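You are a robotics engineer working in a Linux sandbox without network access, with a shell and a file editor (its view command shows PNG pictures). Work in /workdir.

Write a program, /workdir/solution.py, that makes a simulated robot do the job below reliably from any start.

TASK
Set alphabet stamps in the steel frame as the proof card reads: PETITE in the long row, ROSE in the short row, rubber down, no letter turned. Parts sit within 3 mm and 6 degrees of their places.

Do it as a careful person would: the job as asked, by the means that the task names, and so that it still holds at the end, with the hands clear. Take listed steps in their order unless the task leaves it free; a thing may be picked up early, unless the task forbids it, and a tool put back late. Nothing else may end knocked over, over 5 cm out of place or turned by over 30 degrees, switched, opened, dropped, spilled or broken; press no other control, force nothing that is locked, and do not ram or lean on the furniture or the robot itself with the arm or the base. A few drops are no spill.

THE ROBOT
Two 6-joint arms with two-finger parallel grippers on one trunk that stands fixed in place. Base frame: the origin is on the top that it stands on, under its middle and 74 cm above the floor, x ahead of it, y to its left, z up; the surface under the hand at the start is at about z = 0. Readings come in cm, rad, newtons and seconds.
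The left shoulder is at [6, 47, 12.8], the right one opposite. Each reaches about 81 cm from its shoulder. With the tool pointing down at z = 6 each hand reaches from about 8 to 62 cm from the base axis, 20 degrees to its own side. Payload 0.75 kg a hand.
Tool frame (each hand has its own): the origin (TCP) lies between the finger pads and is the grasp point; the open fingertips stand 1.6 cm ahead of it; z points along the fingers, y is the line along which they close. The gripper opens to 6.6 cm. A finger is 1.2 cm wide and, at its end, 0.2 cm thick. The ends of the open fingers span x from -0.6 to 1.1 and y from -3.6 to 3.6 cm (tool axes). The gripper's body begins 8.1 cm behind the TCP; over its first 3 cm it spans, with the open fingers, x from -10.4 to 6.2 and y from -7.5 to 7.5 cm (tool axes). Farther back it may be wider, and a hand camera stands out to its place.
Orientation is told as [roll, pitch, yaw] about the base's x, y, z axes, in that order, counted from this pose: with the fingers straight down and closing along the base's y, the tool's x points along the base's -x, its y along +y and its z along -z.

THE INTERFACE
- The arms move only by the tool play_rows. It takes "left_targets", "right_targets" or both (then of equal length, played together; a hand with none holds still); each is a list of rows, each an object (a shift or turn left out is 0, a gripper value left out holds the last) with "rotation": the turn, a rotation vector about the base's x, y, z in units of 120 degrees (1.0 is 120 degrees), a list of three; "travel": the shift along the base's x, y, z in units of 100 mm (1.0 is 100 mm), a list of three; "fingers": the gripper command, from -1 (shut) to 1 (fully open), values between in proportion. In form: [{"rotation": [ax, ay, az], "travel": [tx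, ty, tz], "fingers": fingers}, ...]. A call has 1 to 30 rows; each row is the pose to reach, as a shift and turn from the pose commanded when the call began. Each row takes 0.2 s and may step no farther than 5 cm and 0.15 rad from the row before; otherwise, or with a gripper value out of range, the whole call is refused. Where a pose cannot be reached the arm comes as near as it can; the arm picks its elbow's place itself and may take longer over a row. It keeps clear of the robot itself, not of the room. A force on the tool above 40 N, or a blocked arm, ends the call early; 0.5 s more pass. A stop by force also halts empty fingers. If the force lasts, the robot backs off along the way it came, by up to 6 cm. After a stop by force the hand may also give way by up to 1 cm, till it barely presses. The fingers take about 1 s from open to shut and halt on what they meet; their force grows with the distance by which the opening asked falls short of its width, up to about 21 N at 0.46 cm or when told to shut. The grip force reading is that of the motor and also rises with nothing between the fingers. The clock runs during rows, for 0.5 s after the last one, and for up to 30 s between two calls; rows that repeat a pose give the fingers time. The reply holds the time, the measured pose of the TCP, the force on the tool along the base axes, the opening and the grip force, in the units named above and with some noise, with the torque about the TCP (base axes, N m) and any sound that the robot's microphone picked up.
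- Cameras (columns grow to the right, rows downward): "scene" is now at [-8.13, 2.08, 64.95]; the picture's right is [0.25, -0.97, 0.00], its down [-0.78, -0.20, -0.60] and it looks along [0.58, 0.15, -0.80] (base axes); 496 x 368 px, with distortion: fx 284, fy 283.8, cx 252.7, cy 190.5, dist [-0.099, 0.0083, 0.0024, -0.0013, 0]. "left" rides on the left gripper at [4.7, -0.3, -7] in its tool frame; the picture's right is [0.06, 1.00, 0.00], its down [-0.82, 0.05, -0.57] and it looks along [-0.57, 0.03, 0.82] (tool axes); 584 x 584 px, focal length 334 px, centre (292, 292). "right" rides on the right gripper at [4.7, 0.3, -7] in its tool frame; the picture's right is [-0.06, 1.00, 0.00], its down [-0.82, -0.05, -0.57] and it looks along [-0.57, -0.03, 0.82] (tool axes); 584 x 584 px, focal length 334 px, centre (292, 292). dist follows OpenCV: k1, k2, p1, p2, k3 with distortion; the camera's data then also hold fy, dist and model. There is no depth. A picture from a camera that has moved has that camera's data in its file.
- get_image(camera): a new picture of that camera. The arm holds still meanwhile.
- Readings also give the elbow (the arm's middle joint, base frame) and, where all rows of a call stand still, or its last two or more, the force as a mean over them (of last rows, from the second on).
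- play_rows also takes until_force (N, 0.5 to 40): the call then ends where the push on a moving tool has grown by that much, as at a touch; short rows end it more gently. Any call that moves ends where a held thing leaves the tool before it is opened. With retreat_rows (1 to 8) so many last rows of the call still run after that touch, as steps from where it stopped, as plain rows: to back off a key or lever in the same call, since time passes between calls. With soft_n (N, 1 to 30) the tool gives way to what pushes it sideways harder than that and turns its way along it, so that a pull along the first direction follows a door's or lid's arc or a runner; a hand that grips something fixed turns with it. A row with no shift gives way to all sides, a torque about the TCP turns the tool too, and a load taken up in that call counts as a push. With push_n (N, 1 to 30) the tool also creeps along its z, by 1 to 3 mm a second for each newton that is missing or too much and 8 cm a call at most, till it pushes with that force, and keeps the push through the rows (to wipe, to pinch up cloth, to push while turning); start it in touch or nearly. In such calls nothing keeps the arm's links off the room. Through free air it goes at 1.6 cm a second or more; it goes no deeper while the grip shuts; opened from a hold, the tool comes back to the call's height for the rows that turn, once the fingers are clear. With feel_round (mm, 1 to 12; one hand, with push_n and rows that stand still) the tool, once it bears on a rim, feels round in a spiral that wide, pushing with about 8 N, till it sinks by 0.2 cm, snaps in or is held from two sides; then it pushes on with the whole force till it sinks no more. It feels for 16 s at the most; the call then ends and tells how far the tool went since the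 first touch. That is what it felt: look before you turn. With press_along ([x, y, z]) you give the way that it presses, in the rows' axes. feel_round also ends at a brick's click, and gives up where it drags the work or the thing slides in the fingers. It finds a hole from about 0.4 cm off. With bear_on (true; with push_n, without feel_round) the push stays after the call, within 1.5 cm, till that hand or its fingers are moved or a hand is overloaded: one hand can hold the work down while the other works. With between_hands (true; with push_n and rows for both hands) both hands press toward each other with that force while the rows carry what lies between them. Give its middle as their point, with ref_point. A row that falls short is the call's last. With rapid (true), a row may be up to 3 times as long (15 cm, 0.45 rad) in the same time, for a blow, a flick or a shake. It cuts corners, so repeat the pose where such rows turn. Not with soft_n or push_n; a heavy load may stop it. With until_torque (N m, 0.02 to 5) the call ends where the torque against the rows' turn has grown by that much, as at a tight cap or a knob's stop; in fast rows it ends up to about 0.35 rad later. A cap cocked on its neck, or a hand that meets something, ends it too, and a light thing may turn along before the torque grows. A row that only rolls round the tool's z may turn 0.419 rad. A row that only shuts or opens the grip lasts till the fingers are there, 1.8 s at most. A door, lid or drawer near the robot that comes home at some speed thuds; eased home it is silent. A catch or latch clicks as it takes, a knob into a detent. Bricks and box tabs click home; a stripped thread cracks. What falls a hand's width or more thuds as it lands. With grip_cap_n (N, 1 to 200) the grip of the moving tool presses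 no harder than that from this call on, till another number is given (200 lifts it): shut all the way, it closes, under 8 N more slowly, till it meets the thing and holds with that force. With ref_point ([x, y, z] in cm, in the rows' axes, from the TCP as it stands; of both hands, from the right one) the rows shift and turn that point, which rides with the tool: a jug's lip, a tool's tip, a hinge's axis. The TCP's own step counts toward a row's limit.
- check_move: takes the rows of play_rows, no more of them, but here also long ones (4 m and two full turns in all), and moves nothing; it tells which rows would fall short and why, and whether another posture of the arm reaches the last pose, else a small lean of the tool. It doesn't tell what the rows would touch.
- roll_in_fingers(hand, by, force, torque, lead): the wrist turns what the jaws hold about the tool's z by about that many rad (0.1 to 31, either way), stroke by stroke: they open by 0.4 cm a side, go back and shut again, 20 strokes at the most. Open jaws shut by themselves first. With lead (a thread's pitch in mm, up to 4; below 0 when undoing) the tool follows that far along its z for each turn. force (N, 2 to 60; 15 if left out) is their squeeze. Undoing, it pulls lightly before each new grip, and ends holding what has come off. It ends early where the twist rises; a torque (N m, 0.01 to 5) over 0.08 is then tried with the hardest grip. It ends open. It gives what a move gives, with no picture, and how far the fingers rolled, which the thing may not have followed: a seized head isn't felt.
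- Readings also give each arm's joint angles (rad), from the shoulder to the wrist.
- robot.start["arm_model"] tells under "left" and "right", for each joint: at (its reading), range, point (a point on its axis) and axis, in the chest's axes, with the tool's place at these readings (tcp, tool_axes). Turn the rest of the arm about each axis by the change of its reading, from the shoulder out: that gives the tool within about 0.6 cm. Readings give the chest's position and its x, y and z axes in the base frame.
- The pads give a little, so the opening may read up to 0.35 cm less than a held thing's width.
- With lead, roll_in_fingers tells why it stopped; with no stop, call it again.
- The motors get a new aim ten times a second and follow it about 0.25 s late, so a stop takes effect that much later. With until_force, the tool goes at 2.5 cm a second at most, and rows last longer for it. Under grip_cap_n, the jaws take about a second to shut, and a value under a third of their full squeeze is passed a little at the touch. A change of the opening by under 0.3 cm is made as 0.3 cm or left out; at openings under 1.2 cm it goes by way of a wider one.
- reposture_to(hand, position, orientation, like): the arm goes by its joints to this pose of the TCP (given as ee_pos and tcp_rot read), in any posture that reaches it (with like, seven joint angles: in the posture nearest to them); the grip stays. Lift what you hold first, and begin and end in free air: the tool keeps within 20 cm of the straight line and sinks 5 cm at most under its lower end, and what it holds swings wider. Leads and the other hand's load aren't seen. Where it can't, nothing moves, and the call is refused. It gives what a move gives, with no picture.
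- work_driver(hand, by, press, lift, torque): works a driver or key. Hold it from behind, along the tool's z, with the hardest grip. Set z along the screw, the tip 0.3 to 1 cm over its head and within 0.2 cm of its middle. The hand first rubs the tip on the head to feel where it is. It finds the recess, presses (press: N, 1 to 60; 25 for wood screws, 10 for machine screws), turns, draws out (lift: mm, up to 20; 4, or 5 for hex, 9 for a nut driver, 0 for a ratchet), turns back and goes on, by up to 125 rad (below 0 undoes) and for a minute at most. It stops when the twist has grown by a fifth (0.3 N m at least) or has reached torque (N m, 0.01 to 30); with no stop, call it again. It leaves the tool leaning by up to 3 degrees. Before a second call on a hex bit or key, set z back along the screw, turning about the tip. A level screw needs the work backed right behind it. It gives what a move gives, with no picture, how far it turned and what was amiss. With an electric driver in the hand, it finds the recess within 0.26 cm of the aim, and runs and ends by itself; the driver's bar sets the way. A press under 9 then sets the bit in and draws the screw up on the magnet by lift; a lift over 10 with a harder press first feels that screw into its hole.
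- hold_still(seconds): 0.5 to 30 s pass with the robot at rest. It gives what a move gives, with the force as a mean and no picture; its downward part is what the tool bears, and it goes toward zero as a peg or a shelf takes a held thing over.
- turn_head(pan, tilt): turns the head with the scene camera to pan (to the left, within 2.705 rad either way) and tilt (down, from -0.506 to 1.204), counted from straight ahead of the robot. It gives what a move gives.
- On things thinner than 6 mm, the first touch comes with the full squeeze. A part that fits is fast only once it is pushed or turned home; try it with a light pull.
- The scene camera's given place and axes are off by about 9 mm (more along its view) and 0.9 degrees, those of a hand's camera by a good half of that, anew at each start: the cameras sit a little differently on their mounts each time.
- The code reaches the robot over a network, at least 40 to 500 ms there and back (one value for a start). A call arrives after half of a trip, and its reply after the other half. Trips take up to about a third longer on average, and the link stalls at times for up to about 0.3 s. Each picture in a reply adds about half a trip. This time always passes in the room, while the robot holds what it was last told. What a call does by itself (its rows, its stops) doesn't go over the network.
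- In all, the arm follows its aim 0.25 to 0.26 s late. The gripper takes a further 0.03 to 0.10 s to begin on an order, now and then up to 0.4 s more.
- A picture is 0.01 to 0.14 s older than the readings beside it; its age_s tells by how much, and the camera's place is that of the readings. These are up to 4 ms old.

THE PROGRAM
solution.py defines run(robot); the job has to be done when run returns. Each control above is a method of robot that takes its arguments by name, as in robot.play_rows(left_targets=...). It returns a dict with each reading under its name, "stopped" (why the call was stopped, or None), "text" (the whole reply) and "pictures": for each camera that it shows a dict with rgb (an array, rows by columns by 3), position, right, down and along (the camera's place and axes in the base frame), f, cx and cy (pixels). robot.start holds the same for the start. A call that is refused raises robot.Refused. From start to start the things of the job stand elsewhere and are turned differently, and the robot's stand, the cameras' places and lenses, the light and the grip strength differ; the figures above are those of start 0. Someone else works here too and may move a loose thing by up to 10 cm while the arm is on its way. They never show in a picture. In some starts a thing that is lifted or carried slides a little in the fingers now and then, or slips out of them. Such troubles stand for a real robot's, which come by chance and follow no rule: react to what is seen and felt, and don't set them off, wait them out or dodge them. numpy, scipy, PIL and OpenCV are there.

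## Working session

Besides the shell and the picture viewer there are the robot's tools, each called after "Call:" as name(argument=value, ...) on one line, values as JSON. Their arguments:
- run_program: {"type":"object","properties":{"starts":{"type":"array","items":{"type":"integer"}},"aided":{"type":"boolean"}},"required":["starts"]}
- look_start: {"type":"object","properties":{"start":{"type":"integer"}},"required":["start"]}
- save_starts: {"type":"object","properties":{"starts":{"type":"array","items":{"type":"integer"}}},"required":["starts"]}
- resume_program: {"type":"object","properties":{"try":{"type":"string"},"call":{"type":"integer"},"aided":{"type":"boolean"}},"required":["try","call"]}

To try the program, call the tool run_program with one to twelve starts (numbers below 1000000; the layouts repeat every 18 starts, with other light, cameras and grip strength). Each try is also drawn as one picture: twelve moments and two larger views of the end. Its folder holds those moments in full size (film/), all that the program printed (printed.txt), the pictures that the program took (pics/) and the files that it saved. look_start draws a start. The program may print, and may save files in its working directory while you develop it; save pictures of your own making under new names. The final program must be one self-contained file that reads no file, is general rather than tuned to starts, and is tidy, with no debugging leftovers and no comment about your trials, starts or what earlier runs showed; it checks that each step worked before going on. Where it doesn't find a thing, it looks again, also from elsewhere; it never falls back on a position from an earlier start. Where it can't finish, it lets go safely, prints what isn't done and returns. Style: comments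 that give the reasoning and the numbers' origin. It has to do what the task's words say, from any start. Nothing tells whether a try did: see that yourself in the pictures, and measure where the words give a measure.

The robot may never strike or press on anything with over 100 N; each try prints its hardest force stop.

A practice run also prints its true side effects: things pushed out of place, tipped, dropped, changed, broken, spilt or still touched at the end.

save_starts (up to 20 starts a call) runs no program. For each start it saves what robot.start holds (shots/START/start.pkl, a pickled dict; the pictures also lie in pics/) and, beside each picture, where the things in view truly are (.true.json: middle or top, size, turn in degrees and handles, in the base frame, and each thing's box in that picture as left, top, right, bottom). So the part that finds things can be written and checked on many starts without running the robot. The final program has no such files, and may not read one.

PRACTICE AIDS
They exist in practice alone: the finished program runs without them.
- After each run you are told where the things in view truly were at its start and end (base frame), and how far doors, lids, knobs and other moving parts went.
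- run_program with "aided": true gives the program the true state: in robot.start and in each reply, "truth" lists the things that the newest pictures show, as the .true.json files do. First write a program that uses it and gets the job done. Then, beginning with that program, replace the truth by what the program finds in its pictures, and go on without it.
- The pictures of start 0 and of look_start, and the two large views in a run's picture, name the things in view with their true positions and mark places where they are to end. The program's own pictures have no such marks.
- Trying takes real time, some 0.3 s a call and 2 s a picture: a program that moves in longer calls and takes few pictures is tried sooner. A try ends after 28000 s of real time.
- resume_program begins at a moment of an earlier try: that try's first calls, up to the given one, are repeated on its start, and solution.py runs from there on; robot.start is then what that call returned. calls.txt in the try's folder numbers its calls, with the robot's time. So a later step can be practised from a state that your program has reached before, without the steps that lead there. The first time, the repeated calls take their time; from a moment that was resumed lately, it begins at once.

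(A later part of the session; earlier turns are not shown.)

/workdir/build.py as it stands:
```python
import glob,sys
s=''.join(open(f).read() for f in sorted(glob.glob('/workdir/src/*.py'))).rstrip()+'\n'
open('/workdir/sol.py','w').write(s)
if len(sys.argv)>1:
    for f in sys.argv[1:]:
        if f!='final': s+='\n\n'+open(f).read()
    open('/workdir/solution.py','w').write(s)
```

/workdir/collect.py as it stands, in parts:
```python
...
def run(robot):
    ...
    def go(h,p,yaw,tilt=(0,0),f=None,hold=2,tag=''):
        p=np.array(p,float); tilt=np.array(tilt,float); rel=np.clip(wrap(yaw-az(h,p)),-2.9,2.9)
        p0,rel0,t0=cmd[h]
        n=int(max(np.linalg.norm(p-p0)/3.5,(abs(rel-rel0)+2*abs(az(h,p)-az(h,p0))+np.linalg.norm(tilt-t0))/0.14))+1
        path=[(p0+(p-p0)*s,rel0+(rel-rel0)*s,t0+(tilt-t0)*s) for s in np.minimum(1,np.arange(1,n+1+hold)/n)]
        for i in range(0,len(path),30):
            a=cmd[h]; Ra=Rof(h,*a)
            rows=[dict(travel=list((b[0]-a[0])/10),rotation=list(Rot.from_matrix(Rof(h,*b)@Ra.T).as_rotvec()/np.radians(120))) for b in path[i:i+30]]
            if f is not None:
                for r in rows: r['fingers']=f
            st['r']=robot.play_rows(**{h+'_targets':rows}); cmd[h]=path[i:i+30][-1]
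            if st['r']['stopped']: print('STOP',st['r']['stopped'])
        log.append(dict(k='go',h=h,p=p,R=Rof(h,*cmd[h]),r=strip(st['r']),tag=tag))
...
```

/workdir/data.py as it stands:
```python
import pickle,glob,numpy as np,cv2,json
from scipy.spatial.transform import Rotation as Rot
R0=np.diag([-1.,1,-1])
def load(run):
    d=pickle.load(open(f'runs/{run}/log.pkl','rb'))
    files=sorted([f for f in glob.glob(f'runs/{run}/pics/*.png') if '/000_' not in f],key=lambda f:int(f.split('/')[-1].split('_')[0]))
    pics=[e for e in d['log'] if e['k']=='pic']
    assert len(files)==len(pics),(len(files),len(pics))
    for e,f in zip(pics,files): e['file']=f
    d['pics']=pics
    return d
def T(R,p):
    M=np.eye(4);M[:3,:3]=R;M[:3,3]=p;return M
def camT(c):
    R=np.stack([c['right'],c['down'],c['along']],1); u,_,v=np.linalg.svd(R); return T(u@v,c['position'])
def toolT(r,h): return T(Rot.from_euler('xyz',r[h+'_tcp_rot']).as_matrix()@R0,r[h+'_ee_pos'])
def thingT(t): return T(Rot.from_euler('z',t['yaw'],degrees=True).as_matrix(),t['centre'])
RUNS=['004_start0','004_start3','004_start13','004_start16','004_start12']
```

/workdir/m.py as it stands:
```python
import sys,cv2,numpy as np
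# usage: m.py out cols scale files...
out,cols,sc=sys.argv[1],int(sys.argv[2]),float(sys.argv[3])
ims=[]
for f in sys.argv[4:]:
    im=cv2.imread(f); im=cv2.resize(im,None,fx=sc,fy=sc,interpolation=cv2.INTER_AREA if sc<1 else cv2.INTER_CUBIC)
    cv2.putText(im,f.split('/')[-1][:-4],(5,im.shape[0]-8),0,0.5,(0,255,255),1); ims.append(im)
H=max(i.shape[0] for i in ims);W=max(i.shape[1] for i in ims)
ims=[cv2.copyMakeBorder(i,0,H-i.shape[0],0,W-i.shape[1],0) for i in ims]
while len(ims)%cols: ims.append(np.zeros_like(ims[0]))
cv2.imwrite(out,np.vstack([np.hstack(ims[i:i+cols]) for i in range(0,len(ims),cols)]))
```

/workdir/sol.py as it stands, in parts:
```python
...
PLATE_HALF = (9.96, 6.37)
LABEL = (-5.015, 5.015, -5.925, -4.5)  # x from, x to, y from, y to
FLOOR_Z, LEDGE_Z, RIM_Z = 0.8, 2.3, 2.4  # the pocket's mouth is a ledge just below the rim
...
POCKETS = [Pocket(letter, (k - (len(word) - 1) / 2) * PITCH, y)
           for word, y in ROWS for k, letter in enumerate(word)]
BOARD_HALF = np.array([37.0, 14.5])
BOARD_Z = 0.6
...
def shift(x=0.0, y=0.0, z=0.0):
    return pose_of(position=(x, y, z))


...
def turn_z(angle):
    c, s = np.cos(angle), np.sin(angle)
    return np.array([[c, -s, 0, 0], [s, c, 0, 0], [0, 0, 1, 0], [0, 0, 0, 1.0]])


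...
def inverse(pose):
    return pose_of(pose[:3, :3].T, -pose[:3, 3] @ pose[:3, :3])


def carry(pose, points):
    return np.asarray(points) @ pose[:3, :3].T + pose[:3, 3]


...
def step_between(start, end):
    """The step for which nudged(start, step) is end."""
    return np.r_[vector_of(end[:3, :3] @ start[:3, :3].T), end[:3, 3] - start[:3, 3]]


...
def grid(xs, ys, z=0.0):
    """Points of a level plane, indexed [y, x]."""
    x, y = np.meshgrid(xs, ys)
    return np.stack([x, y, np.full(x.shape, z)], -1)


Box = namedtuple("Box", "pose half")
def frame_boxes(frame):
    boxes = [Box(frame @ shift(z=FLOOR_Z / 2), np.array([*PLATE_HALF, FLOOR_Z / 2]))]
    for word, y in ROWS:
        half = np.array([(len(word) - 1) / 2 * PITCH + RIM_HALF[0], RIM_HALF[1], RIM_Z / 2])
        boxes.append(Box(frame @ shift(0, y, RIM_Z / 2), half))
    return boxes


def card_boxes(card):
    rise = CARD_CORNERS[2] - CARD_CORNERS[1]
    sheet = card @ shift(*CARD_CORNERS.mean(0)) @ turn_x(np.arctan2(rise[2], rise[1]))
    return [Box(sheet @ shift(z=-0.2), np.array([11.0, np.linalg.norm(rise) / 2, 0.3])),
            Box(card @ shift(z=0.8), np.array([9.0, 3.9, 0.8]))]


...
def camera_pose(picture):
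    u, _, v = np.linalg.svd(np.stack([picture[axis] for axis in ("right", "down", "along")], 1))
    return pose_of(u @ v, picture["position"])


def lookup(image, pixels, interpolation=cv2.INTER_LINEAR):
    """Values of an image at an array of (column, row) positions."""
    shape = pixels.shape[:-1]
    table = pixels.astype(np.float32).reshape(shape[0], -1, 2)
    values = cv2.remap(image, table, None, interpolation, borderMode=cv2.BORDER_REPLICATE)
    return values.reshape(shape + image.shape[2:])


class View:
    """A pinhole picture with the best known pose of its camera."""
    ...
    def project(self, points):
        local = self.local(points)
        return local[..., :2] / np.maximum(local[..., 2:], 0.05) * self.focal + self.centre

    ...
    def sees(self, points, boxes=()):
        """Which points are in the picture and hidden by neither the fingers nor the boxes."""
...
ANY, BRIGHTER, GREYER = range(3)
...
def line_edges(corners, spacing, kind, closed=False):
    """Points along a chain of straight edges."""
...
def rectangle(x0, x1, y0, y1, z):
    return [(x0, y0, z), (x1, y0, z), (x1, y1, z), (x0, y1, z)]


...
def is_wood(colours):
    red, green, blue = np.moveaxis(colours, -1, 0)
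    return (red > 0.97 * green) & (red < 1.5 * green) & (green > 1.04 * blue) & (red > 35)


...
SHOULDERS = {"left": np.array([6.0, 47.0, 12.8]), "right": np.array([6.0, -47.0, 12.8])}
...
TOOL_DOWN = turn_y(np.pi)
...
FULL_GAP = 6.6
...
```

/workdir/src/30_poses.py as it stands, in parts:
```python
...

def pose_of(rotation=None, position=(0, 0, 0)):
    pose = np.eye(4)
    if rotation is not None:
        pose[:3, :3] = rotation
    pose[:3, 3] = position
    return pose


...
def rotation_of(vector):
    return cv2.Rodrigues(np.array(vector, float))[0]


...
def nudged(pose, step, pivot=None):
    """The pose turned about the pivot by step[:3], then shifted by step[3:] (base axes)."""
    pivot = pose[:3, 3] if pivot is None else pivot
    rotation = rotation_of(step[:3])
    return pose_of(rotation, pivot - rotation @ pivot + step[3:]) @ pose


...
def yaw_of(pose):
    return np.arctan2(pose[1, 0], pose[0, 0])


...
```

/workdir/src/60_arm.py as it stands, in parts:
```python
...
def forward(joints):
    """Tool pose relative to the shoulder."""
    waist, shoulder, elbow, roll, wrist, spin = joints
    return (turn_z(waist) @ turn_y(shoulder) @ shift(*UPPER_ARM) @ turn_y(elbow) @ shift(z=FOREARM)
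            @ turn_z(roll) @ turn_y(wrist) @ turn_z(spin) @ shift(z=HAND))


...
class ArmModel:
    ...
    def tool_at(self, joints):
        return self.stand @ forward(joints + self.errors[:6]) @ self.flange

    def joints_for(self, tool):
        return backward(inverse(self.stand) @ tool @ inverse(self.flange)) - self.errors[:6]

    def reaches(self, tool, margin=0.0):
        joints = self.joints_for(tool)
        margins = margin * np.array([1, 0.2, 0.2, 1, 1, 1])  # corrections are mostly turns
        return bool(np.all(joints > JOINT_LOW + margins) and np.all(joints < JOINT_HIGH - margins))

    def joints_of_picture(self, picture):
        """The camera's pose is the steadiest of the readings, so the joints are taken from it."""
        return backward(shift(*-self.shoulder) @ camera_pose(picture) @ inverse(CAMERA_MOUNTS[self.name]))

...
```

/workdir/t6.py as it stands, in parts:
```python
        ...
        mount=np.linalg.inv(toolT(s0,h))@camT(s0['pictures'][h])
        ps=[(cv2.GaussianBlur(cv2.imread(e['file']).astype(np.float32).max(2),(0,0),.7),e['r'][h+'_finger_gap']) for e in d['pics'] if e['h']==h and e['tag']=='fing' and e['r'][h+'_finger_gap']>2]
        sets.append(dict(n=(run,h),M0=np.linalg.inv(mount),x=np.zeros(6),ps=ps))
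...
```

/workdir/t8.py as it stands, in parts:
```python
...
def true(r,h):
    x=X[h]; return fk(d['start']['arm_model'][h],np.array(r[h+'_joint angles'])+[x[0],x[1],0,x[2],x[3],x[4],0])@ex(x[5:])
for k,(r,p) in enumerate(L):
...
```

View /workdir/v/a.png

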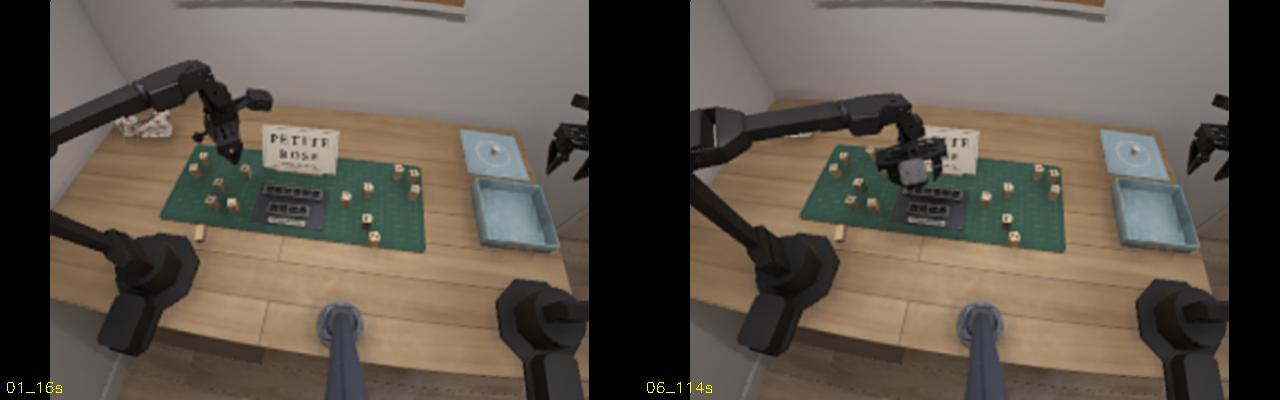

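```bash
cd /workdir && cat > src/45_scene.py <<'EOF'
# ---------------------------------------------------------------------------------------------
# The scene camera: where the large things are
# ---------------------------------------------------------------------------------------------

WORK_X, WORK_Y = (4.0, 58.0), (-46.0, 74.0)  # the table, as far as the hands get over it
GREY, GREEN, LIGHT = np.eye(3)  # the channels of surface_kinds


def scene_view(picture):
    """The picture with the lens's distortion taken out, on a canvas wide enough for its corners."""
    lens = np.array([[picture["f"], 0, picture["cx"] - 0.5],
                     [0, picture.get("fy", picture["f"]), picture["cy"] - 0.5], [0, 0, 1]])
    rows, columns = (int(1.1 * size) for size in picture["rgb"].shape[:2])
    pinhole = np.array([[picture["f"], 0, (columns - 1) / 2], [0, picture["f"], (rows - 1) / 2], [0, 0, 1]])
    table = cv2.initUndistortRectifyMap(lens, np.array(picture.get("dist", np.zeros(5)), float), None,
                                        pinhole, (columns, rows), cv2.CV_32FC2)[0]
    view = View(lookup(picture["rgb"], table, cv2.INTER_CUBIC), picture["f"], (columns / 2, rows / 2),
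                camera_pose(picture))
    view.blind |= ((table < 0) | (table > np.array(picture["rgb"].shape[1::-1]))).any(2)
    return view


def surface_kinds(view):
    """How grey, how green and how light each pixel is, each from 0 to 1."""
    rgb = view.image[..., :3] + 1
    brightest, darkest = rgb.max(2), rgb.min(2)
    grey = (darkest / brightest - 0.6) / 0.2  # the ratio is under 0.6 for wood and the board
    green = (rgb[..., 1] / rgb[..., 0] - 1.05) / 0.2
    light = (darkest / np.percentile(brightest, 90) - 0.35) / 0.5
    return np.clip(cv2.merge([grey, green, light.astype(np.float32)]), 0, 1)


def spaced(span, step):
    return np.linspace(*span, int(np.ceil((span[1] - span[0]) / step)) + 1)


def outline(half_x, half_y, z, spacing):
    return line_edges(rectangle(-half_x, half_x, -half_y, half_y, z), spacing, ANY, True).points


def best_placement(view, patches, z, yaws):
    """Level pose at height z at which a model best matches the picture, and the match.  The model
    is a list of (points, what they should look like).  A coarse grid is refined three times."""
    kinds = surface_kinds(view)
    points = np.concatenate([patch.reshape(-1, 3) for patch, _ in patches])
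    weights = np.concatenate([np.tile(look * 3 / patch.size, patch.size // 3) for patch, look in patches])
    xs, ys, step = spaced(WORK_X, 2.0), spaced(WORK_Y, 2.0), 2.0
    for blur in (2.0, 1.2, 0.8, 0.8):
        image = cv2.GaussianBlur(kinds, (0, 0), blur)
        places = grid(xs, ys, z).reshape(-1, 1, 3)
        scores = np.array([lookup(image, view.project(places + carry(turn_z(yaw), points)))
                           .reshape(len(places), -1) @ weights for yaw in yaws])
        turn, place = np.unravel_index(np.argmax(scores), scores.shape)
        x, y, yaw = *places[place, 0, :2], yaws[turn]
        around = np.linspace(-1.5 * step, 1.5 * step, 9)
        xs, ys, yaws, step = x + around, y + around, yaw + around / 12, 0.4 * step
    return shift(x, y, z) @ turn_z(yaw), scores.max()


def find_frame(view):
    """A dark grey plate with a light label near one edge, and nothing grey around it."""
    x, y = PLATE_HALF
    label = grid(spaced((LABEL[0] + 0.5, LABEL[1] - 0.5), 1.5), [np.mean(LABEL[2:])], FLOOR_Z)
    holes = np.array([(pocket.x, pocket.y, RIM_Z) for pocket in POCKETS])
    patches = [(outline(x - 0.5, y - 0.5, FLOOR_Z, 3), GREY - 0.5 * LIGHT), (label, 0.5 * LIGHT),
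               (outline(x + 0.8, y + 0.8, FLOOR_Z / 2, 3), -GREY), (holes, 0.2 * (GREY - LIGHT))]
    return best_placement(view, patches, BOARD_Z, spaced((-np.pi, np.pi), 0.2))


def find_card(view):
    """A light, colourless sheet that leans back and faces the robot."""
    sheet, (x, y, z) = card_boxes(np.eye(4))[0]
    patches = [(carry(sheet, outline(x - 0.6, y - 0.6, z, 2)), LIGHT + GREY),
               (carry(sheet, outline(x + 0.6, y + 0.6, z, 2)), -LIGHT - GREY)]
    return best_placement(view, patches, BOARD_Z, spaced((-2.6, -0.6), 0.2))


def find_board(view):
    patches = [(outline(*(BOARD_HALF + offset), BOARD_Z, 8), -np.sign(offset) * GREEN / 2)
               for offset in (-3, -0.5, 0.5, 3)]
    return best_placement(view, patches, 0.0, spaced((-2.0, -1.1), 0.1))


def find_clutter(view, board, boxes):
    """Boxes around whatever else lies on the table: what is neither wood nor the dark robot."""
    height = 7.0  # not measured; taken as half again a stamp's
    points = grid(np.arange(*WORK_X), np.arange(WORK_Y[0] - 15, WORK_Y[1] + 15))
    colours = view.colours(points) + 1
    off_board = (np.abs(carry(inverse(board), points)[..., :2]) > BOARD_HALF + 1.5).any(2)
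    table = off_board & view.sees(points, [Box(pose, half + 1) for pose, half in boxes])
    wood = np.median(colours[table & is_wood(colours)], 0)
    tint = np.log(colours / wood)
    odd = table & (np.ptp(tint, axis=2) > 0.3) & (tint.max(2) > -0.15)
    odd = cv2.morphologyEx(odd.astype(np.uint8), cv2.MORPH_OPEN, np.ones((4, 4)))
    clutter = []
    for contour in cv2.findContours(odd, cv2.RETR_EXTERNAL, cv2.CHAIN_APPROX_SIMPLE)[0]:
        middle, size, angle = cv2.minAreaRect(contour)
        clutter.append(Box(shift(*(points[0, 0, :2] + middle), height / 2) @ turn_z(np.radians(angle)),
                           np.array([size[0] + 1, size[1] + 1, height]) / 2))
    return clutter


EOF
cat > t12.py <<'EOF'
import data,pickle,time,sys,json,glob
from sol import *
np.set_printoptions(precision=2,suppress=True,linewidth=190)
def drawbox(im,v,b,c):
    P=np.array(list(product((-1,1),repeat=3)))*b.half; q=v.project(carry(b.pose,P))
    for i in range(8):
        for j in (1,2,4):
            if i&j==0: cv2.line(im,tuple((q[i]*16).astype(int).tolist()),tuple((q[i+j]*16).astype(int).tolist()),c,1,cv2.LINE_AA,4)
if __name__=='__main__':
  items=[]
  for run in data.RUNS:
    d=data.load(run); e=d['pics'][0]; items.append((run,dict(e['cam'],rgb=cv2.imread(e['file'])[:,:,::-1].copy()),d['truth']))
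  for i in range(18):
    d=pickle.load(open(f'shots/{i}/start.pkl','rb')); t=json.load(open(glob.glob(f'shots/{i}/pics/*scene*.true.json')[0])); items.append((i,d['pictures']['scene'],t if isinstance(t,list) else t['things']))
  for k,(n,p,truth) in enumerate(items):
    t0=time.time(); v=scene_view(p); out=[]; R={}
    for nm,f in(('frame',find_frame),('card',find_card),('board',find_board)):
        P,s=f(v); R[nm]=P; t=[t for t in truth if nm in t['name']]
        out+=[nm,round(float(s),2),step_between(data.thingT(t[0]),P)[2:5]*[57,1,1] if t else P[:2,3]]
    bx=frame_boxes(R['frame'])+card_boxes(R['card']); cl=find_clutter(v,R['board'],bx)
    print(n,*out,round(time.time()-t0,2))
    im=v.image[...,2::-1].astype(np.uint8).copy()
    for b in bx+[Box(R['board']@shift(z=.3),np.r_[BOARD_HALF,.3])]: drawbox(im,v,b,(0,255,255))
    for b in cl: drawbox(im,v,b,(0,0,255))
    cv2.imwrite(f'v/s{k:02d}.png',im)
EOF
export OMP_NUM_THREADS=1 OPENBLAS_NUM_THREADS=1; python3 build.py && python3 t12.py && python3 m.py v/a.png 3 1 v/s0[0-8].png
```

```text
004_start0 frame 0.69 [ 88.68   5.85 -57.43] card 0.95 [0.47 2.45 0.42] board 0.63 [-0.81  2.05  1.58] 0.4
004_start3 frame 1.11 [-0.   -0.27 -0.57] card 0.77 [ 4.75 -0.72 -0.93] board 0.78 [-0.1  -0.28 -0.63] 0.36
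004_start13 frame 0.69 [46.75 25.68 61.88] card 1.07 [ 1.04 -1.67  0.88] board 0.6 [ 1.04 -1.5   1.3 ] 0.36
004_start16 frame 0.67 [132.8   27.79  57.24] card 1.14 [-0.24  0.03 -1.18] board 0.68 [-0.24 -0.25 -1.12] 0.32
004_start12 frame 1.16 [ 1.14  1.17 -0.43] card 0.87 [ 1.9   1.2  -0.25] board 0.72 [ 0.47  1.12 -0.43] 0.33
0 frame 0.73 [ 88.68   5.73 -57.13] card 0.87 [-0.81  2.15  0.95] board 0.63 [-0.81  1.87  1.7 ] 0.34
1 frame 0.71 [ 1.85  0.12 -0.82] card 1.16 [45.37 -3.7 ] board 0.57 [34.57 -4.75] 0.37
2 frame 0.85 [-1.    1.05  1.05] card 0.88 [-0.67  1.08  0.47] board 0.63 [-1.24  1.3   1.11] 0.39
3 frame 1.14 [ 0.57  0.03 -0.75] card 0.77 [ 2.47 -0.15 -0.93] board 0.78 [-0.24  0.05 -0.87] 0.37
4 frame 1.14 [-0.57  0.15  0.  ] card 0.99 [-0.24 -0.23 -0.18] board 0.59 [-0.38  0.35  1.12] 0.36
5 frame 1.13 [ 1.71 -1.17 -1.7 ] card 0.92 [ 1.05 -1.33 -1.4 ] board 0.61 [ 1.05 -0.93 -0.87] 0.38
6 frame 0.85 [ 0.99 -0.93  0.9 ] card 0.7 [6.46 0.   0.73] board 0.67 [ 0.9  -0.68  1.62] 0.38
7 frame 1.15 [-0.    0.93 -0.7 ] card 1.07 [-0.95  0.9  -0.7 ] board 0.74 [-0.24  1.12  0.05] 0.38
8 frame 1.0 [ 0.86 -1.97  0.55] card 0.97 [ 0.33 -1.97  0.7 ] board 0.58 [ 1.61 -2.04  1.57] 0.38
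9 frame 0.99 [-0.   -0.63 -0.88] card 0.96 [ 0.47 -0.35 -1.  ] board 0.77 [-0.1  -0.52 -1.  ] 0.37
10 frame 1.07 [-0.  -1.4 -1.3] card 1.03 [43.67  5.67] board 0.66 [33.7   4.89] 0.37
11 frame 1.11 [-0.    0.72 -1.12] card 0.99 [ 0.47  0.72 -1.18] board 0.58 [-0.24  0.7  -3.63] 0.38
12 frame 1.18 [ 0.86  1.23 -0.37] card 0.76 [ 1.9   1.2  -0.25] board 0.72 [ 0.47  1.18 -0.55] 0.38
13 frame 0.89 [ 0.99 -1.57  0.77] card 1.06 [43.43  8.  ] board 0.6 [33.5   8.42] 0.37
14 frame 1.14 [ 0.86 -0.77 -0.55] card 0.93 [ 2.47 -1.22 -0.55] board 0.68 [ 0.47 -0.7  -0.25] 0.37
15 frame 0.98 [-0.    0.6   0.57] card 0.79 [2.04 1.02 0.3 ] board 0.67 [0.47 0.88 0.3 ] 0.36
16 frame 0.6 [67.29 24.72 55.48] card 0.94 [ 0.33  0.15 -1.18] board 0.69 [-0.24 -0.07 -1.18] 0.37
17 frame 1.18 [-0.57  1.35 -2.25] card 0.85 [ 0.05  1.02 -2.43] board 0.66 [-0.24  1.3  -2.25] 0.37
```

View /workdir/v/a.png

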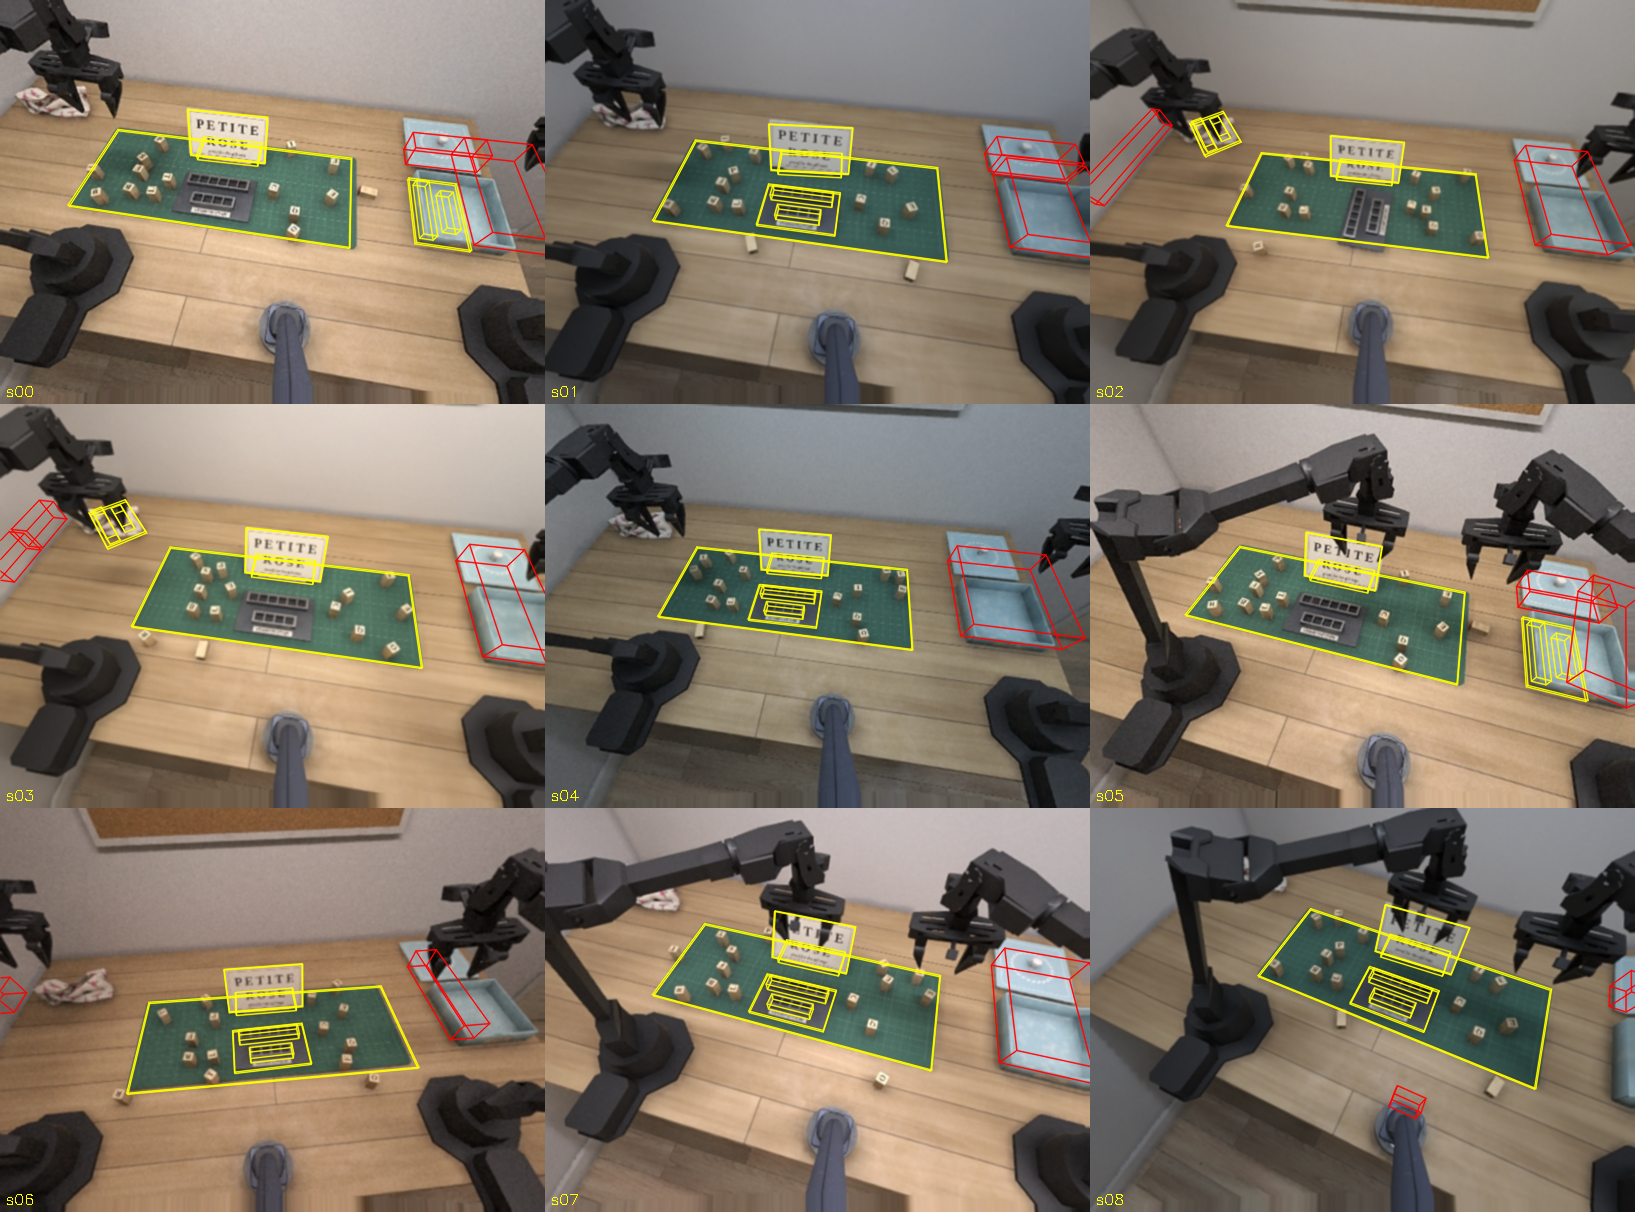

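```bash
cd /workdir && cat > t13.py <<'EOF'
import data,pickle,time,sys,json,glob
from sol import *
np.set_printoptions(precision=2,suppress=True,linewidth=220)
for i in range(18):
    d=pickle.load(open(f'shots/{i}/start.pkl','rb')); t=json.load(open(glob.glob(f'shots/{i}/pics/*scene*.true.json')[0])); t=t if isinstance(t,list) else t['things']
    v=scene_view(d['pictures']['scene']); C=find_card(v)[0]; B=find_board(v)[0]
    sheet=card_boxes(C)[0].pose
    w=np.percentile(v.colours(carry(sheet,grid(np.linspace(-9,9,12),np.linspace(-5,5,8)))).reshape(-1,3),80,axis=0)
    F=C@shift(0,-15.7); 
    g=lambda P:np.median(v.colours(P).reshape(-1,3),0)/w
    print(i,w.round(),'plate',g(carry(F,outline(5,5,.8,.5) if i==13 else outline(9,4,.8,.5))),'mat',g(carry(B,outline(30,10,.6,2))),'wood',g(carry(B,outline(40,17,0,2))),'box',g(carry(B@shift(60),outline(5,5,0,1))),'base',g(outline(5,5,1,1)+[6,47,0]))
EOF
python3 t13.py
```

```text
0 [222. 208. 192.] plate [0.34 0.36 0.39] mat [0.35 0.51 0.48] wood [0.91 0.81 0.7 ] box [0.74 0.9  0.99] base [0.16 0.15 0.16]
1 [198. 176. 157.] plate [0.42 0.44 0.49] mat [0.33 0.5  0.47] wood [0.85 0.76 0.63] box [0.75 0.89 0.99] base [0.16 0.15 0.15]
2 [214. 200. 188.] plate [0.39 0.42 0.47] mat [0.36 0.52 0.5 ] wood [0.93 0.82 0.7 ] box [0.85 1.03 1.15] base [0.19 0.18 0.19]
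3 [153. 153. 149.] plate [0.39 0.42 0.47] mat [0.35 0.52 0.49] wood [0.93 0.83 0.7 ] box [0.71 0.84 0.92] base [0.15 0.15 0.15]
4 [145. 143. 134.] plate [0.4  0.43 0.49] mat [0.35 0.51 0.48] wood [0.96 0.84 0.7 ] box [0.9  1.08 1.21] base [0.17 0.17 0.18]
5 [142. 139. 135.] plate [0.37 0.39 0.45] mat [0.33 0.49 0.47] wood [0.84 0.74 0.61] box [0.73 0.9  1.  ] base [0.17 0.17 0.18]
6 [197. 186. 177.] plate [0.33 0.37 0.41] mat [0.36 0.52 0.5 ] wood [0.89 0.8  0.67] box [0.78 0.94 1.06] base [0.18 0.18 0.2 ]
7 [163. 160. 152.] plate [0.37 0.4  0.46] mat [0.35 0.49 0.47] wood [0.91 0.8  0.68] box [0.76 0.93 1.05] base [0.16 0.16 0.17]
8 [155. 145. 138.] plate [0.38 0.4  0.45] mat [0.35 0.5  0.48] wood [0.9  0.79 0.65] box [0.83 1.01 1.12] base [0.15 0.14 0.14]
9 [163. 157. 152.] plate [0.33 0.36 0.4 ] mat [0.33 0.49 0.47] wood [0.88 0.77 0.64] box [0.37 0.4  0.4 ] base [0.14 0.13 0.14]
10 [186. 181. 172.] plate [0.43 0.45 0.52] mat [0.34 0.5  0.48] wood [0.87 0.77 0.65] box [0.8  0.96 1.07] base [0.17 0.17 0.17]
11 [184. 182. 171.] plate [0.37 0.4  0.44] mat [0.35 0.51 0.48] wood [0.87 0.78 0.65] box [0.79 0.97 1.08] base [0.17 0.16 0.17]
12 [157. 161. 156.] plate [0.36 0.39 0.43] mat [0.34 0.51 0.48] wood [0.9  0.8  0.66] box [0.79 0.96 1.07] base [0.14 0.14 0.15]
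13 [190. 181. 167.] plate [0.35 0.45 0.47] mat [0.34 0.51 0.48] wood [0.86 0.76 0.64] box [0.77 0.94 1.04] base [0.2  0.2  0.22]
14 [190. 189. 183.] plate [0.37 0.4  0.46] mat [0.36 0.5  0.48] wood [0.92 0.82 0.68] box [0.89 1.07 1.19] base [0.17 0.17 0.18]
15 [177. 172. 170.] plate [0.34 0.36 0.4 ] mat [0.35 0.51 0.5 ] wood [0.91 0.81 0.68] box [0.85 1.01 1.12] base [0.15 0.15 0.16]
16 [233. 218. 196.] plate [0.33 0.35 0.37] mat [0.34 0.5  0.47] wood [0.86 0.75 0.63] box [0.76 0.91 1.02] base [0.15 0.14 0.14]
17 [202. 207. 200.] plate [0.41 0.43 0.49] mat [0.37 0.55 0.52] wood [0.91 0.81 0.7 ] box [0.78 0.94 1.05] base [0.18 0.18 0.2 ]
```

```bash
cd /workdir && python3 - <<'EOF'
s=open('src/45_scene.py').read()
a=s.index('GREY, GREEN, LIGHT'); b=s.index('def scene_view')
s=s[:a]+'''# Colours of the frame, the board, the table and the card, relative to the card's white.
MATERIALS = np.array([[0.37, 0.40, 0.45], [0.35, 0.51, 0.48], [0.90, 0.80, 0.67], [1.0, 1.0, 1.0]])
STEEL, GREEN, WOOD, PAPER = np.eye(4)


'''+s[b:]
a=s.index('def surface_kinds'); b=s.index('def spaced')
s=s[:a]+'''def material_likeness(view):
    """How much each pixel looks like each material.  The green board, which no colour cast
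    disguises, tells the colour of the light."""
    table = view.colours(grid(np.arange(*WORK_X), np.arange(*WORK_Y))).reshape(-1, 3) + 1
    greenness = table[:, 1] ** 2 / (table[:, 0] * table[:, 2])
    board = np.median(table[greenness >= np.percentile(greenness, 85)], 0)
    colours = np.log((view.image[..., :3] + 1) * (GREEN @ MATERIALS / board)).astype(np.float32)
    tints = [colours - np.log(material, dtype=np.float32) for material in MATERIALS]
    # Shade changes the brightness much and the hue little.
    return cv2.merge([np.exp(-(np.ptp(tint, axis=2) / 0.2) ** 2 - (tint.mean(2) / 0.6) ** 2) for tint in tints])


'''+s[b:]
s=s.replace('kinds = surface_kinds(view)','likeness = material_likeness(view)').replace('cv2.GaussianBlur(kinds,','cv2.GaussianBlur(likeness,')
a=s.index('    holes = np.array'); b=s.index('    return best_placement(view, patches, BOARD_Z, spaced((-np.pi')
s=s[:a]+'''    patches = [(outline(x - 0.5, y - 0.5, FLOOR_Z, 3), STEEL), (outline(x / 2, y / 2, FLOOR_Z, 4), STEEL / 2),
               (outline(x + 0.7, y + 0.7, FLOOR_Z / 2, 3), -STEEL), (label, (PAPER - STEEL) / 3)]
'''+s[b:]
s=s.replace('LIGHT + GREY),','PAPER),').replace('-LIGHT - GREY)','-PAPER)').replace('A light, colourless sheet','A white sheet')
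a=s.index('    colours = view.colours(points) + 1'); b=s.index('    clutter = []')
s=s[:a]+'''    odd = lookup(material_likeness(view), view.project(points)) @ WOOD < 0.15
    odd &= (np.abs(carry(inverse(board), points)[..., :2]) > BOARD_HALF + 1.5).any(2)
    odd &= view.sees(points, [Box(pose, half + 1) for pose, half in boxes])
    brightness = view.colours(points).mean(2)
    odd &= brightness > 0.6 * np.percentile(brightness, 80)
    odd = cv2.morphologyEx(odd.astype(np.uint8), cv2.MORPH_OPEN, np.ones((3, 3)))
'''+s[b:]
open('src/45_scene.py','w').write(s)
EOF
export OMP_NUM_THREADS=1 OPENBLAS_NUM_THREADS=1; python3 build.py && python3 t12.py && python3 m.py v/a.png 3 1 v/s0[0-5].png
```

```text
004_start0 frame 0.89 [-0.57  1.91  0.63] card 0.72 [-0.1   2.45  0.42] board 0.57 [-0.81  2.17  1.64] 0.64
004_start3 frame 0.99 [ 0.22 -0.45 -0.57] card 0.7 [ 0.47  0.03 -0.75] board 0.68 [-0.1  -0.1  -0.63] 0.62
004_start13 frame 1.09 [ 0.48 -1.55  0.65] card 0.75 [ 0.47 -1.73  0.88] board 0.55 [ 0.47 -1.2   1.45] 0.62
004_start16 frame 1.01 [-1.42 -0.45 -1.  ] card 0.78 [-0.24 -0.03 -1.18] board 0.61 [-0.24 -0.13 -1.  ] 0.64
004_start12 frame 0.98 [-0.    1.05 -0.37] card 0.72 [ 1.04  1.23 -0.25] board 0.55 [ 0.33  1.27 -0.37] 0.64
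0 frame 0.84 [-1.93  1.73  0.75] card 0.65 [-0.24  2.15  0.63] board 0.58 [-0.81  1.93  1.64] 0.65
1 frame 1.05 [-0.    0.3  -0.82] card 0.79 [45.37 -3.7 ] board 0.54 [34.45 -4.75] 0.65
2 frame 0.92 [-1.14  1.17  1.02] card 0.64 [-1.24  1.23  0.5 ] board 0.55 [-1.24  1.45  1.23] 0.65
3 frame 0.89 [-0.57 -0.15 -0.75] card 0.6 [-0.1   0.27 -0.75] board 0.69 [-0.1   0.22 -0.75] 0.65
4 frame 1.08 [-0.28  0.03 -0.12] card 0.6 [-1.09 -0.35 -0.12] board 0.48 [-0.1   0.65  1.3 ] 0.67
5 frame 0.96 [ 0.57 -1.17 -1.7 ] card 0.6 [ 1.47 -1.15 -1.4 ] board 0.51 [ 2.19 -2.22 -0.87] 0.67
6 frame 0.85 [-1.29 -0.75  0.87] card 0.57 [ 2.89 -0.12  0.73] board 0.58 [ 0.9  -0.56  1.62] 0.67
7 frame 0.95 [-0.28  0.93 -0.7 ] card 0.65 [-1.09  0.9  -0.7 ] board 0.64 [-0.24  1.42  0.25] 0.68
8 frame 1.01 [-0.   -1.97  0.73] card 0.64 [ 0.47 -1.97  0.7 ] board 0.53 [ 0.47 -1.38  1.57] 0.67
9 frame 0.85 [-0.79 -0.65 -0.88] card 0.7 [ 0.47 -0.23 -0.88] board 0.68 [-0.1 -0.4 -1. ] 0.67
10 frame 1.05 [-0.57 -1.4  -1.18] card 0.73 [43.55  5.67] board 0.59 [34.12  4.57] 0.65
11 frame 1.0 [-0.57  0.72 -1.18] card 0.73 [-0.24  0.72 -1.18] board 0.48 [-0.24  1.   -3.27] 0.67
12 frame 0.9 [ 0.57  1.05 -0.43] card 0.54 [ 1.33  1.35 -0.25] board 0.57 [ 0.33  1.39 -0.43] 0.67
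13 frame 1.07 [ 0.99 -1.55  0.77] card 0.73 [43.37  8.  ] board 0.55 [33.8   8.63] 0.66
14 frame 0.96 [-0.   -0.83 -0.58] card 0.65 [ 0.47 -0.98 -0.43] board 0.59 [-0.1  -0.28  0.17] 0.64
15 frame 0.86 [-1.99  0.6   0.45] card 0.64 [1.04 1.23 0.45] board 0.64 [0.47 1.   0.3 ] 0.65
16 frame 0.84 [-1.42 -0.15 -1.12] card 0.63 [ 0.33  0.15 -1.18] board 0.62 [-0.24  0.05 -1.18] 0.62
17 frame 0.99 [-1.42  1.23 -2.25] card 0.64 [-0.24  1.32 -2.25] board 0.52 [-0.95  1.6  -4.17] 0.64
```

View /workdir/v/a.png

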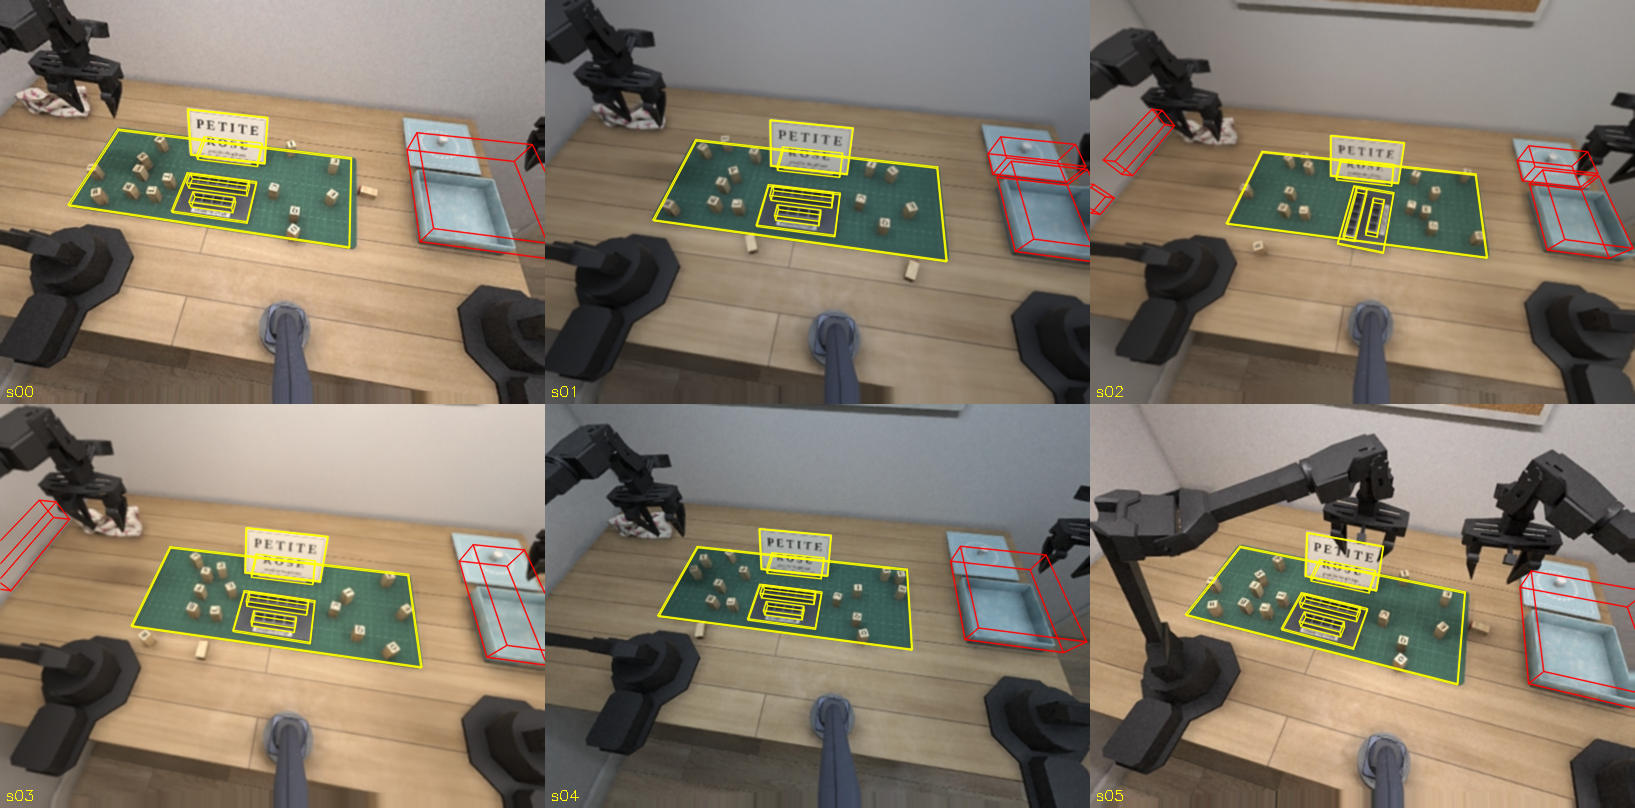

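```bash
cd /workdir
cat > src/70_motion.py <<'EOF'
# ---------------------------------------------------------------------------------------------
# Moving an arm
# ---------------------------------------------------------------------------------------------

JOINT_SIGNS = {"left": np.array([-1, 1, 1, -1, 1, -1]), "right": np.ones(6)}  # the left is mirrored
ROW_TRAVEL, ROW_TURN = 4.0, 0.115  # of 5 cm and 0.15 rad; the rest is for friction and sag
ROWS_PER_CALL = 20  # keeps a call's rotation vectors under half a turn
# How far each joint stays behind its aim, measured as aim minus reading after free moves.
FRICTION = np.array([4.0, 9.5, 6.8, 2.0, 2.7, 4.5]) / 1000


class Halted(Exception):
    """The robot ended a move early."""


def sag(joints):
    upper, fore = np.sin(joints[1] + 0.197), np.sin(joints[1] + joints[2])
    return np.array([0, 0.017 * upper + 0.0095 * fore, 0.0115 * fore, 0, 0, 0])


def sampled(curve, travel):
    """Poses along a curve (a function of 0 to 1), a row apart, with a short last step to settle."""
    probes = [curve(s) for s in np.linspace(0, 1, 7)]
    rates = 6 * np.array([step_between(a, b) for a, b in zip(probes, probes[1:])])
    count = 1 + int(max(np.linalg.norm(rates[:, :3], axis=1).max() / ROW_TURN,
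                        np.linalg.norm(rates[:, 3:], axis=1).max() / travel))
    return [curve(s / count) for s in [*range(1, count), count - 0.2, count]]


def straight(start, end, travel=ROW_TRAVEL):
    step = step_between(start, end)
    return sampled(lambda s: nudged(start, s * step), travel)


class Arm(ArmModel):
    """Moves the true tool to given poses, by aiming beyond them against sag and friction."""

    def __init__(self, robot, name):
        super().__init__(name)
        self.robot = robot
        self.aim = None  # the pose last commanded, from which rows count
        self.note(robot.start)

    def note(self, reply):
        self.angles = list(reply[self.name + "_joint angles"])
        self.joints = np.delete(self.angles, 2) * JOINT_SIGNS[self.name]  # the third is a dummy
        self.gap = reply[self.name + "_finger_gap"]

    @property
    def tool(self):
        return self.tool_at(self.joints)

    def aim_for(self, joints, lead=0.0):
        return shift(*self.shoulder) @ forward(joints - sag(joints) + lead * FRICTION)

    def play(self, rows, **options):
        reply = self.robot.play_rows(**{self.name + "_targets": rows}, **options)
        self.note(reply)
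        return reply["stopped"]

    def take_aim(self, rise):
        """The aim is unknown at first and after a halt: rise into free air and set it anew."""
        count = 1 + int(rise / 2)
        self.play([{"travel": [0, 0, rise / 10 * (k + 1) / count]} for k in range(count)])
        self.aim = self.aim_for(self.joints)
        turn = (self.aim @ TOOL_DOWN.T)[:3, :3]
        angles = [np.arctan2(turn[2, 1], turn[2, 2]), -np.arcsin(turn[2, 0]), yaw_of(turn)]
        self.note(self.robot.reposture_to(hand=self.name, position=self.aim[:3, 3].tolist(),
                                          orientation=[float(a) for a in angles], like=self.angles))

    def follow(self, path, gap=None, **options):
        course = np.array([self.joints] + [self.joints_for(tool) for tool in path])
        leads = np.clip(np.diff(course, axis=0) / 0.0005, -1, 1)  # a joint that stays gets no lead
        leads[-1] = leads[-2]
        aims = [self.aim_for(joints, lead) for joints, lead in zip(course[1:], leads)]
        for first in range(0, len(aims), ROWS_PER_CALL):
            part = aims[first:first + ROWS_PER_CALL]
            steps = [step_between(self.aim, aim) for aim in part]
            rows = [{"rotation": (step[:3] / np.radians(120)).tolist(), "travel": (step[3:] / 10).tolist()}
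                    for step in steps]
            if gap is not None:
                rows[0]["fingers"] = 2 * gap / FULL_GAP - 1
            reason = self.play(rows, **options)
            self.aim = None if reason else part[-1]
            if reason:
                raise Halted(reason)

    def move(self, tool, travel=ROW_TRAVEL, **options):
        self.follow(straight(self.tool, tool, travel), **options)

    def swing(self, start, end, travel=ROW_TRAVEL):
        """A path along which all joints turn evenly, so that none meets its limit on the way."""
        first, last = self.joints_for(start), self.joints_for(end)

        def curve(s):
            tool = self.tool_at(first + s * (last - first))
            tool[2, 3] = max(tool[2, 3], min(start[2, 3], end[2, 3]))
            return tool

        return sampled(curve, travel)

    def set_gap(self, gap):
        self.play([{"fingers": 2 * gap / FULL_GAP - 1}])

    def picture(self):
        picture = self.robot.get_image(camera=self.name)["pictures"][self.name]
        self.joints = self.joints_of_picture(picture)
        return picture

    def look(self):
        return self.view(self.picture(), self.gap)


EOF
cat > probe.py <<'EOF'
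import pickle
def run(robot):
    rng=np.random.default_rng(1); log=[]
    arms=[Arm(robot,n) for n in SHOULDERS]
    for a in arms:
        a.take_aim(3); print(a.name,a.tool[:3,3])
        a.follow(a.swing(a.tool,shift(33,a.shoulder[1],24)@TOOL_DOWN)); print(a.tool[:3,3])
    a=arms[0]
    n=0
    while n<260:
        r=rng.choice([rng.uniform(10,24),rng.uniform(10,66),rng.uniform(48,62)]); az=rng.uniform(-1.62,.5); z=rng.uniform(3,22)
        tl=rng.choice([0,0.35,0.8]); d=rng.uniform(-np.pi,np.pi)
        T=shift(6+r*np.cos(az),47+r*np.sin(az),z)@pose_of(rotation_of([tl*np.cos(d),tl*np.sin(d),0]))@turn_z(rng.uniform(-np.pi,np.pi))@TOOL_DOWN
        if not a.reaches(T): continue
        n+=1
        path=a.swing(a.tool,T); path=path[::-1][::4][::-1]
        rows=[]
        for P in path:
            s=step_between(a.aim,P); rows.append(dict(rotation=(s[:3]/np.radians(120)).tolist(),travel=(s[3:]/10).tolist()))
        try: rep=robot.check_move(left_targets=rows); log.append((T,a.joints_for(T),len(rows),rep['text']))
        except robot.Refused as e: log.append((T,a.joints_for(T),len(rows),'REFUSED '+str(e)))
    pickle.dump(log,open('log.pkl','wb'))
EOF
python3 build.py probe.py
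```

```text
(no output)
```

Call:
run_program(starts=[4], aided=true)

```text
start 4: the program ran to its end; ended at 99 s after 266 calls; force stops 0; side effects: none; picture: runs/008_start4/film.png
truly, at the start (base frame, cm): steel stamp frame middle [29.4, 22.0, 1.8], turned -90.0 degrees; letter p stamp middle [40.5, 42.1, 2.9], turned 43.0 degrees; letter e stamp middle [33.4, -12.6, 2.9], turned 125.0 degrees; letter t stamp middle [42.4, 56.7, 2.9], turned -145.0 degrees; letter i stamp middle [45.5, 8.1, 2.9], turned 39.0 degrees; letter t stamp middle [46.8, 44.9, 2.9], turned -167.0 degrees; letter e stamp middle [26.9, 7.1, 2.9], turned -146.0 degrees; letter r stamp middle [28.3, 55.3, 2.9], turned 168.0 degrees; letter o stamp middle [23.5, -8.9, 2.9], turned 89.0 degrees; letter s stamp middle [47.2, 38.6, 2.9], turned 140.0 degrees; letter e stamp middle [39.8, -1.9, 2.9], turned -137.0 degrees; proof card middle [45.1, 22.0, 6.8], turned -90.0 degrees; letter q stamp middle [26.0, 1.0, 2.9], turned 89.0 degrees; letter f stamp middle [32.0, 43.0, 2.9], turned 84.0 degrees; green craft board middle [35.0, 22.0, 0.3], turned -90.0 degrees; letter l stamp middle [26.0, 37.0, 2.9], turned 7.0 degrees
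truly, at the end (base frame, cm): steel stamp frame middle [29.4, 22.0, 1.8], turned -90.0 degrees; letter p stamp middle [40.5, 42.1, 2.9], turned 43.0 degrees; letter e stamp middle [33.4, -12.6, 2.9], turned 125.0 degrees; letter t stamp middle [42.4, 56.7, 2.9], turned -145.0 degrees; letter i stamp middle [45.5, 8.1, 2.9], turned 39.0 degrees; letter t stamp middle [46.8, 44.9, 2.9], turned -167.0 degrees; letter e stamp middle [26.9, 7.1, 2.9], turned -146.0 degrees; letter r stamp middle [28.3, 55.3, 2.9], turned 168.0 degrees; letter o stamp middle [23.5, -8.9, 2.9], turned 89.0 degrees; letter s stamp middle [47.2, 38.6, 2.9], turned 140.0 degrees; letter e stamp middle [39.8, -1.9, 2.9], turned -137.0 degrees; letter f stamp middle [32.0, 43.0, 2.9], turned 84.0 degrees; letter b stamp middle [26.0, 43.0, 2.9], turned 81.0 degrees; keepsake box middle [34.5, -40.0, 2.4], turned -90.0 degrees; letter l stamp middle [26.0, 37.0, 2.9], turned 7.0 degrees; green craft board middle [35.0, 22.0, 0.3], turned -90.0 degrees
left [40.31864625 30.92722053 26.9846571 ]
[33.17044337 47.08151157 24.05965094]
right [27.78176204 -7.13143297 30.405555  ]
[ 32.978546   -47.13489385  24.23436816]
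```

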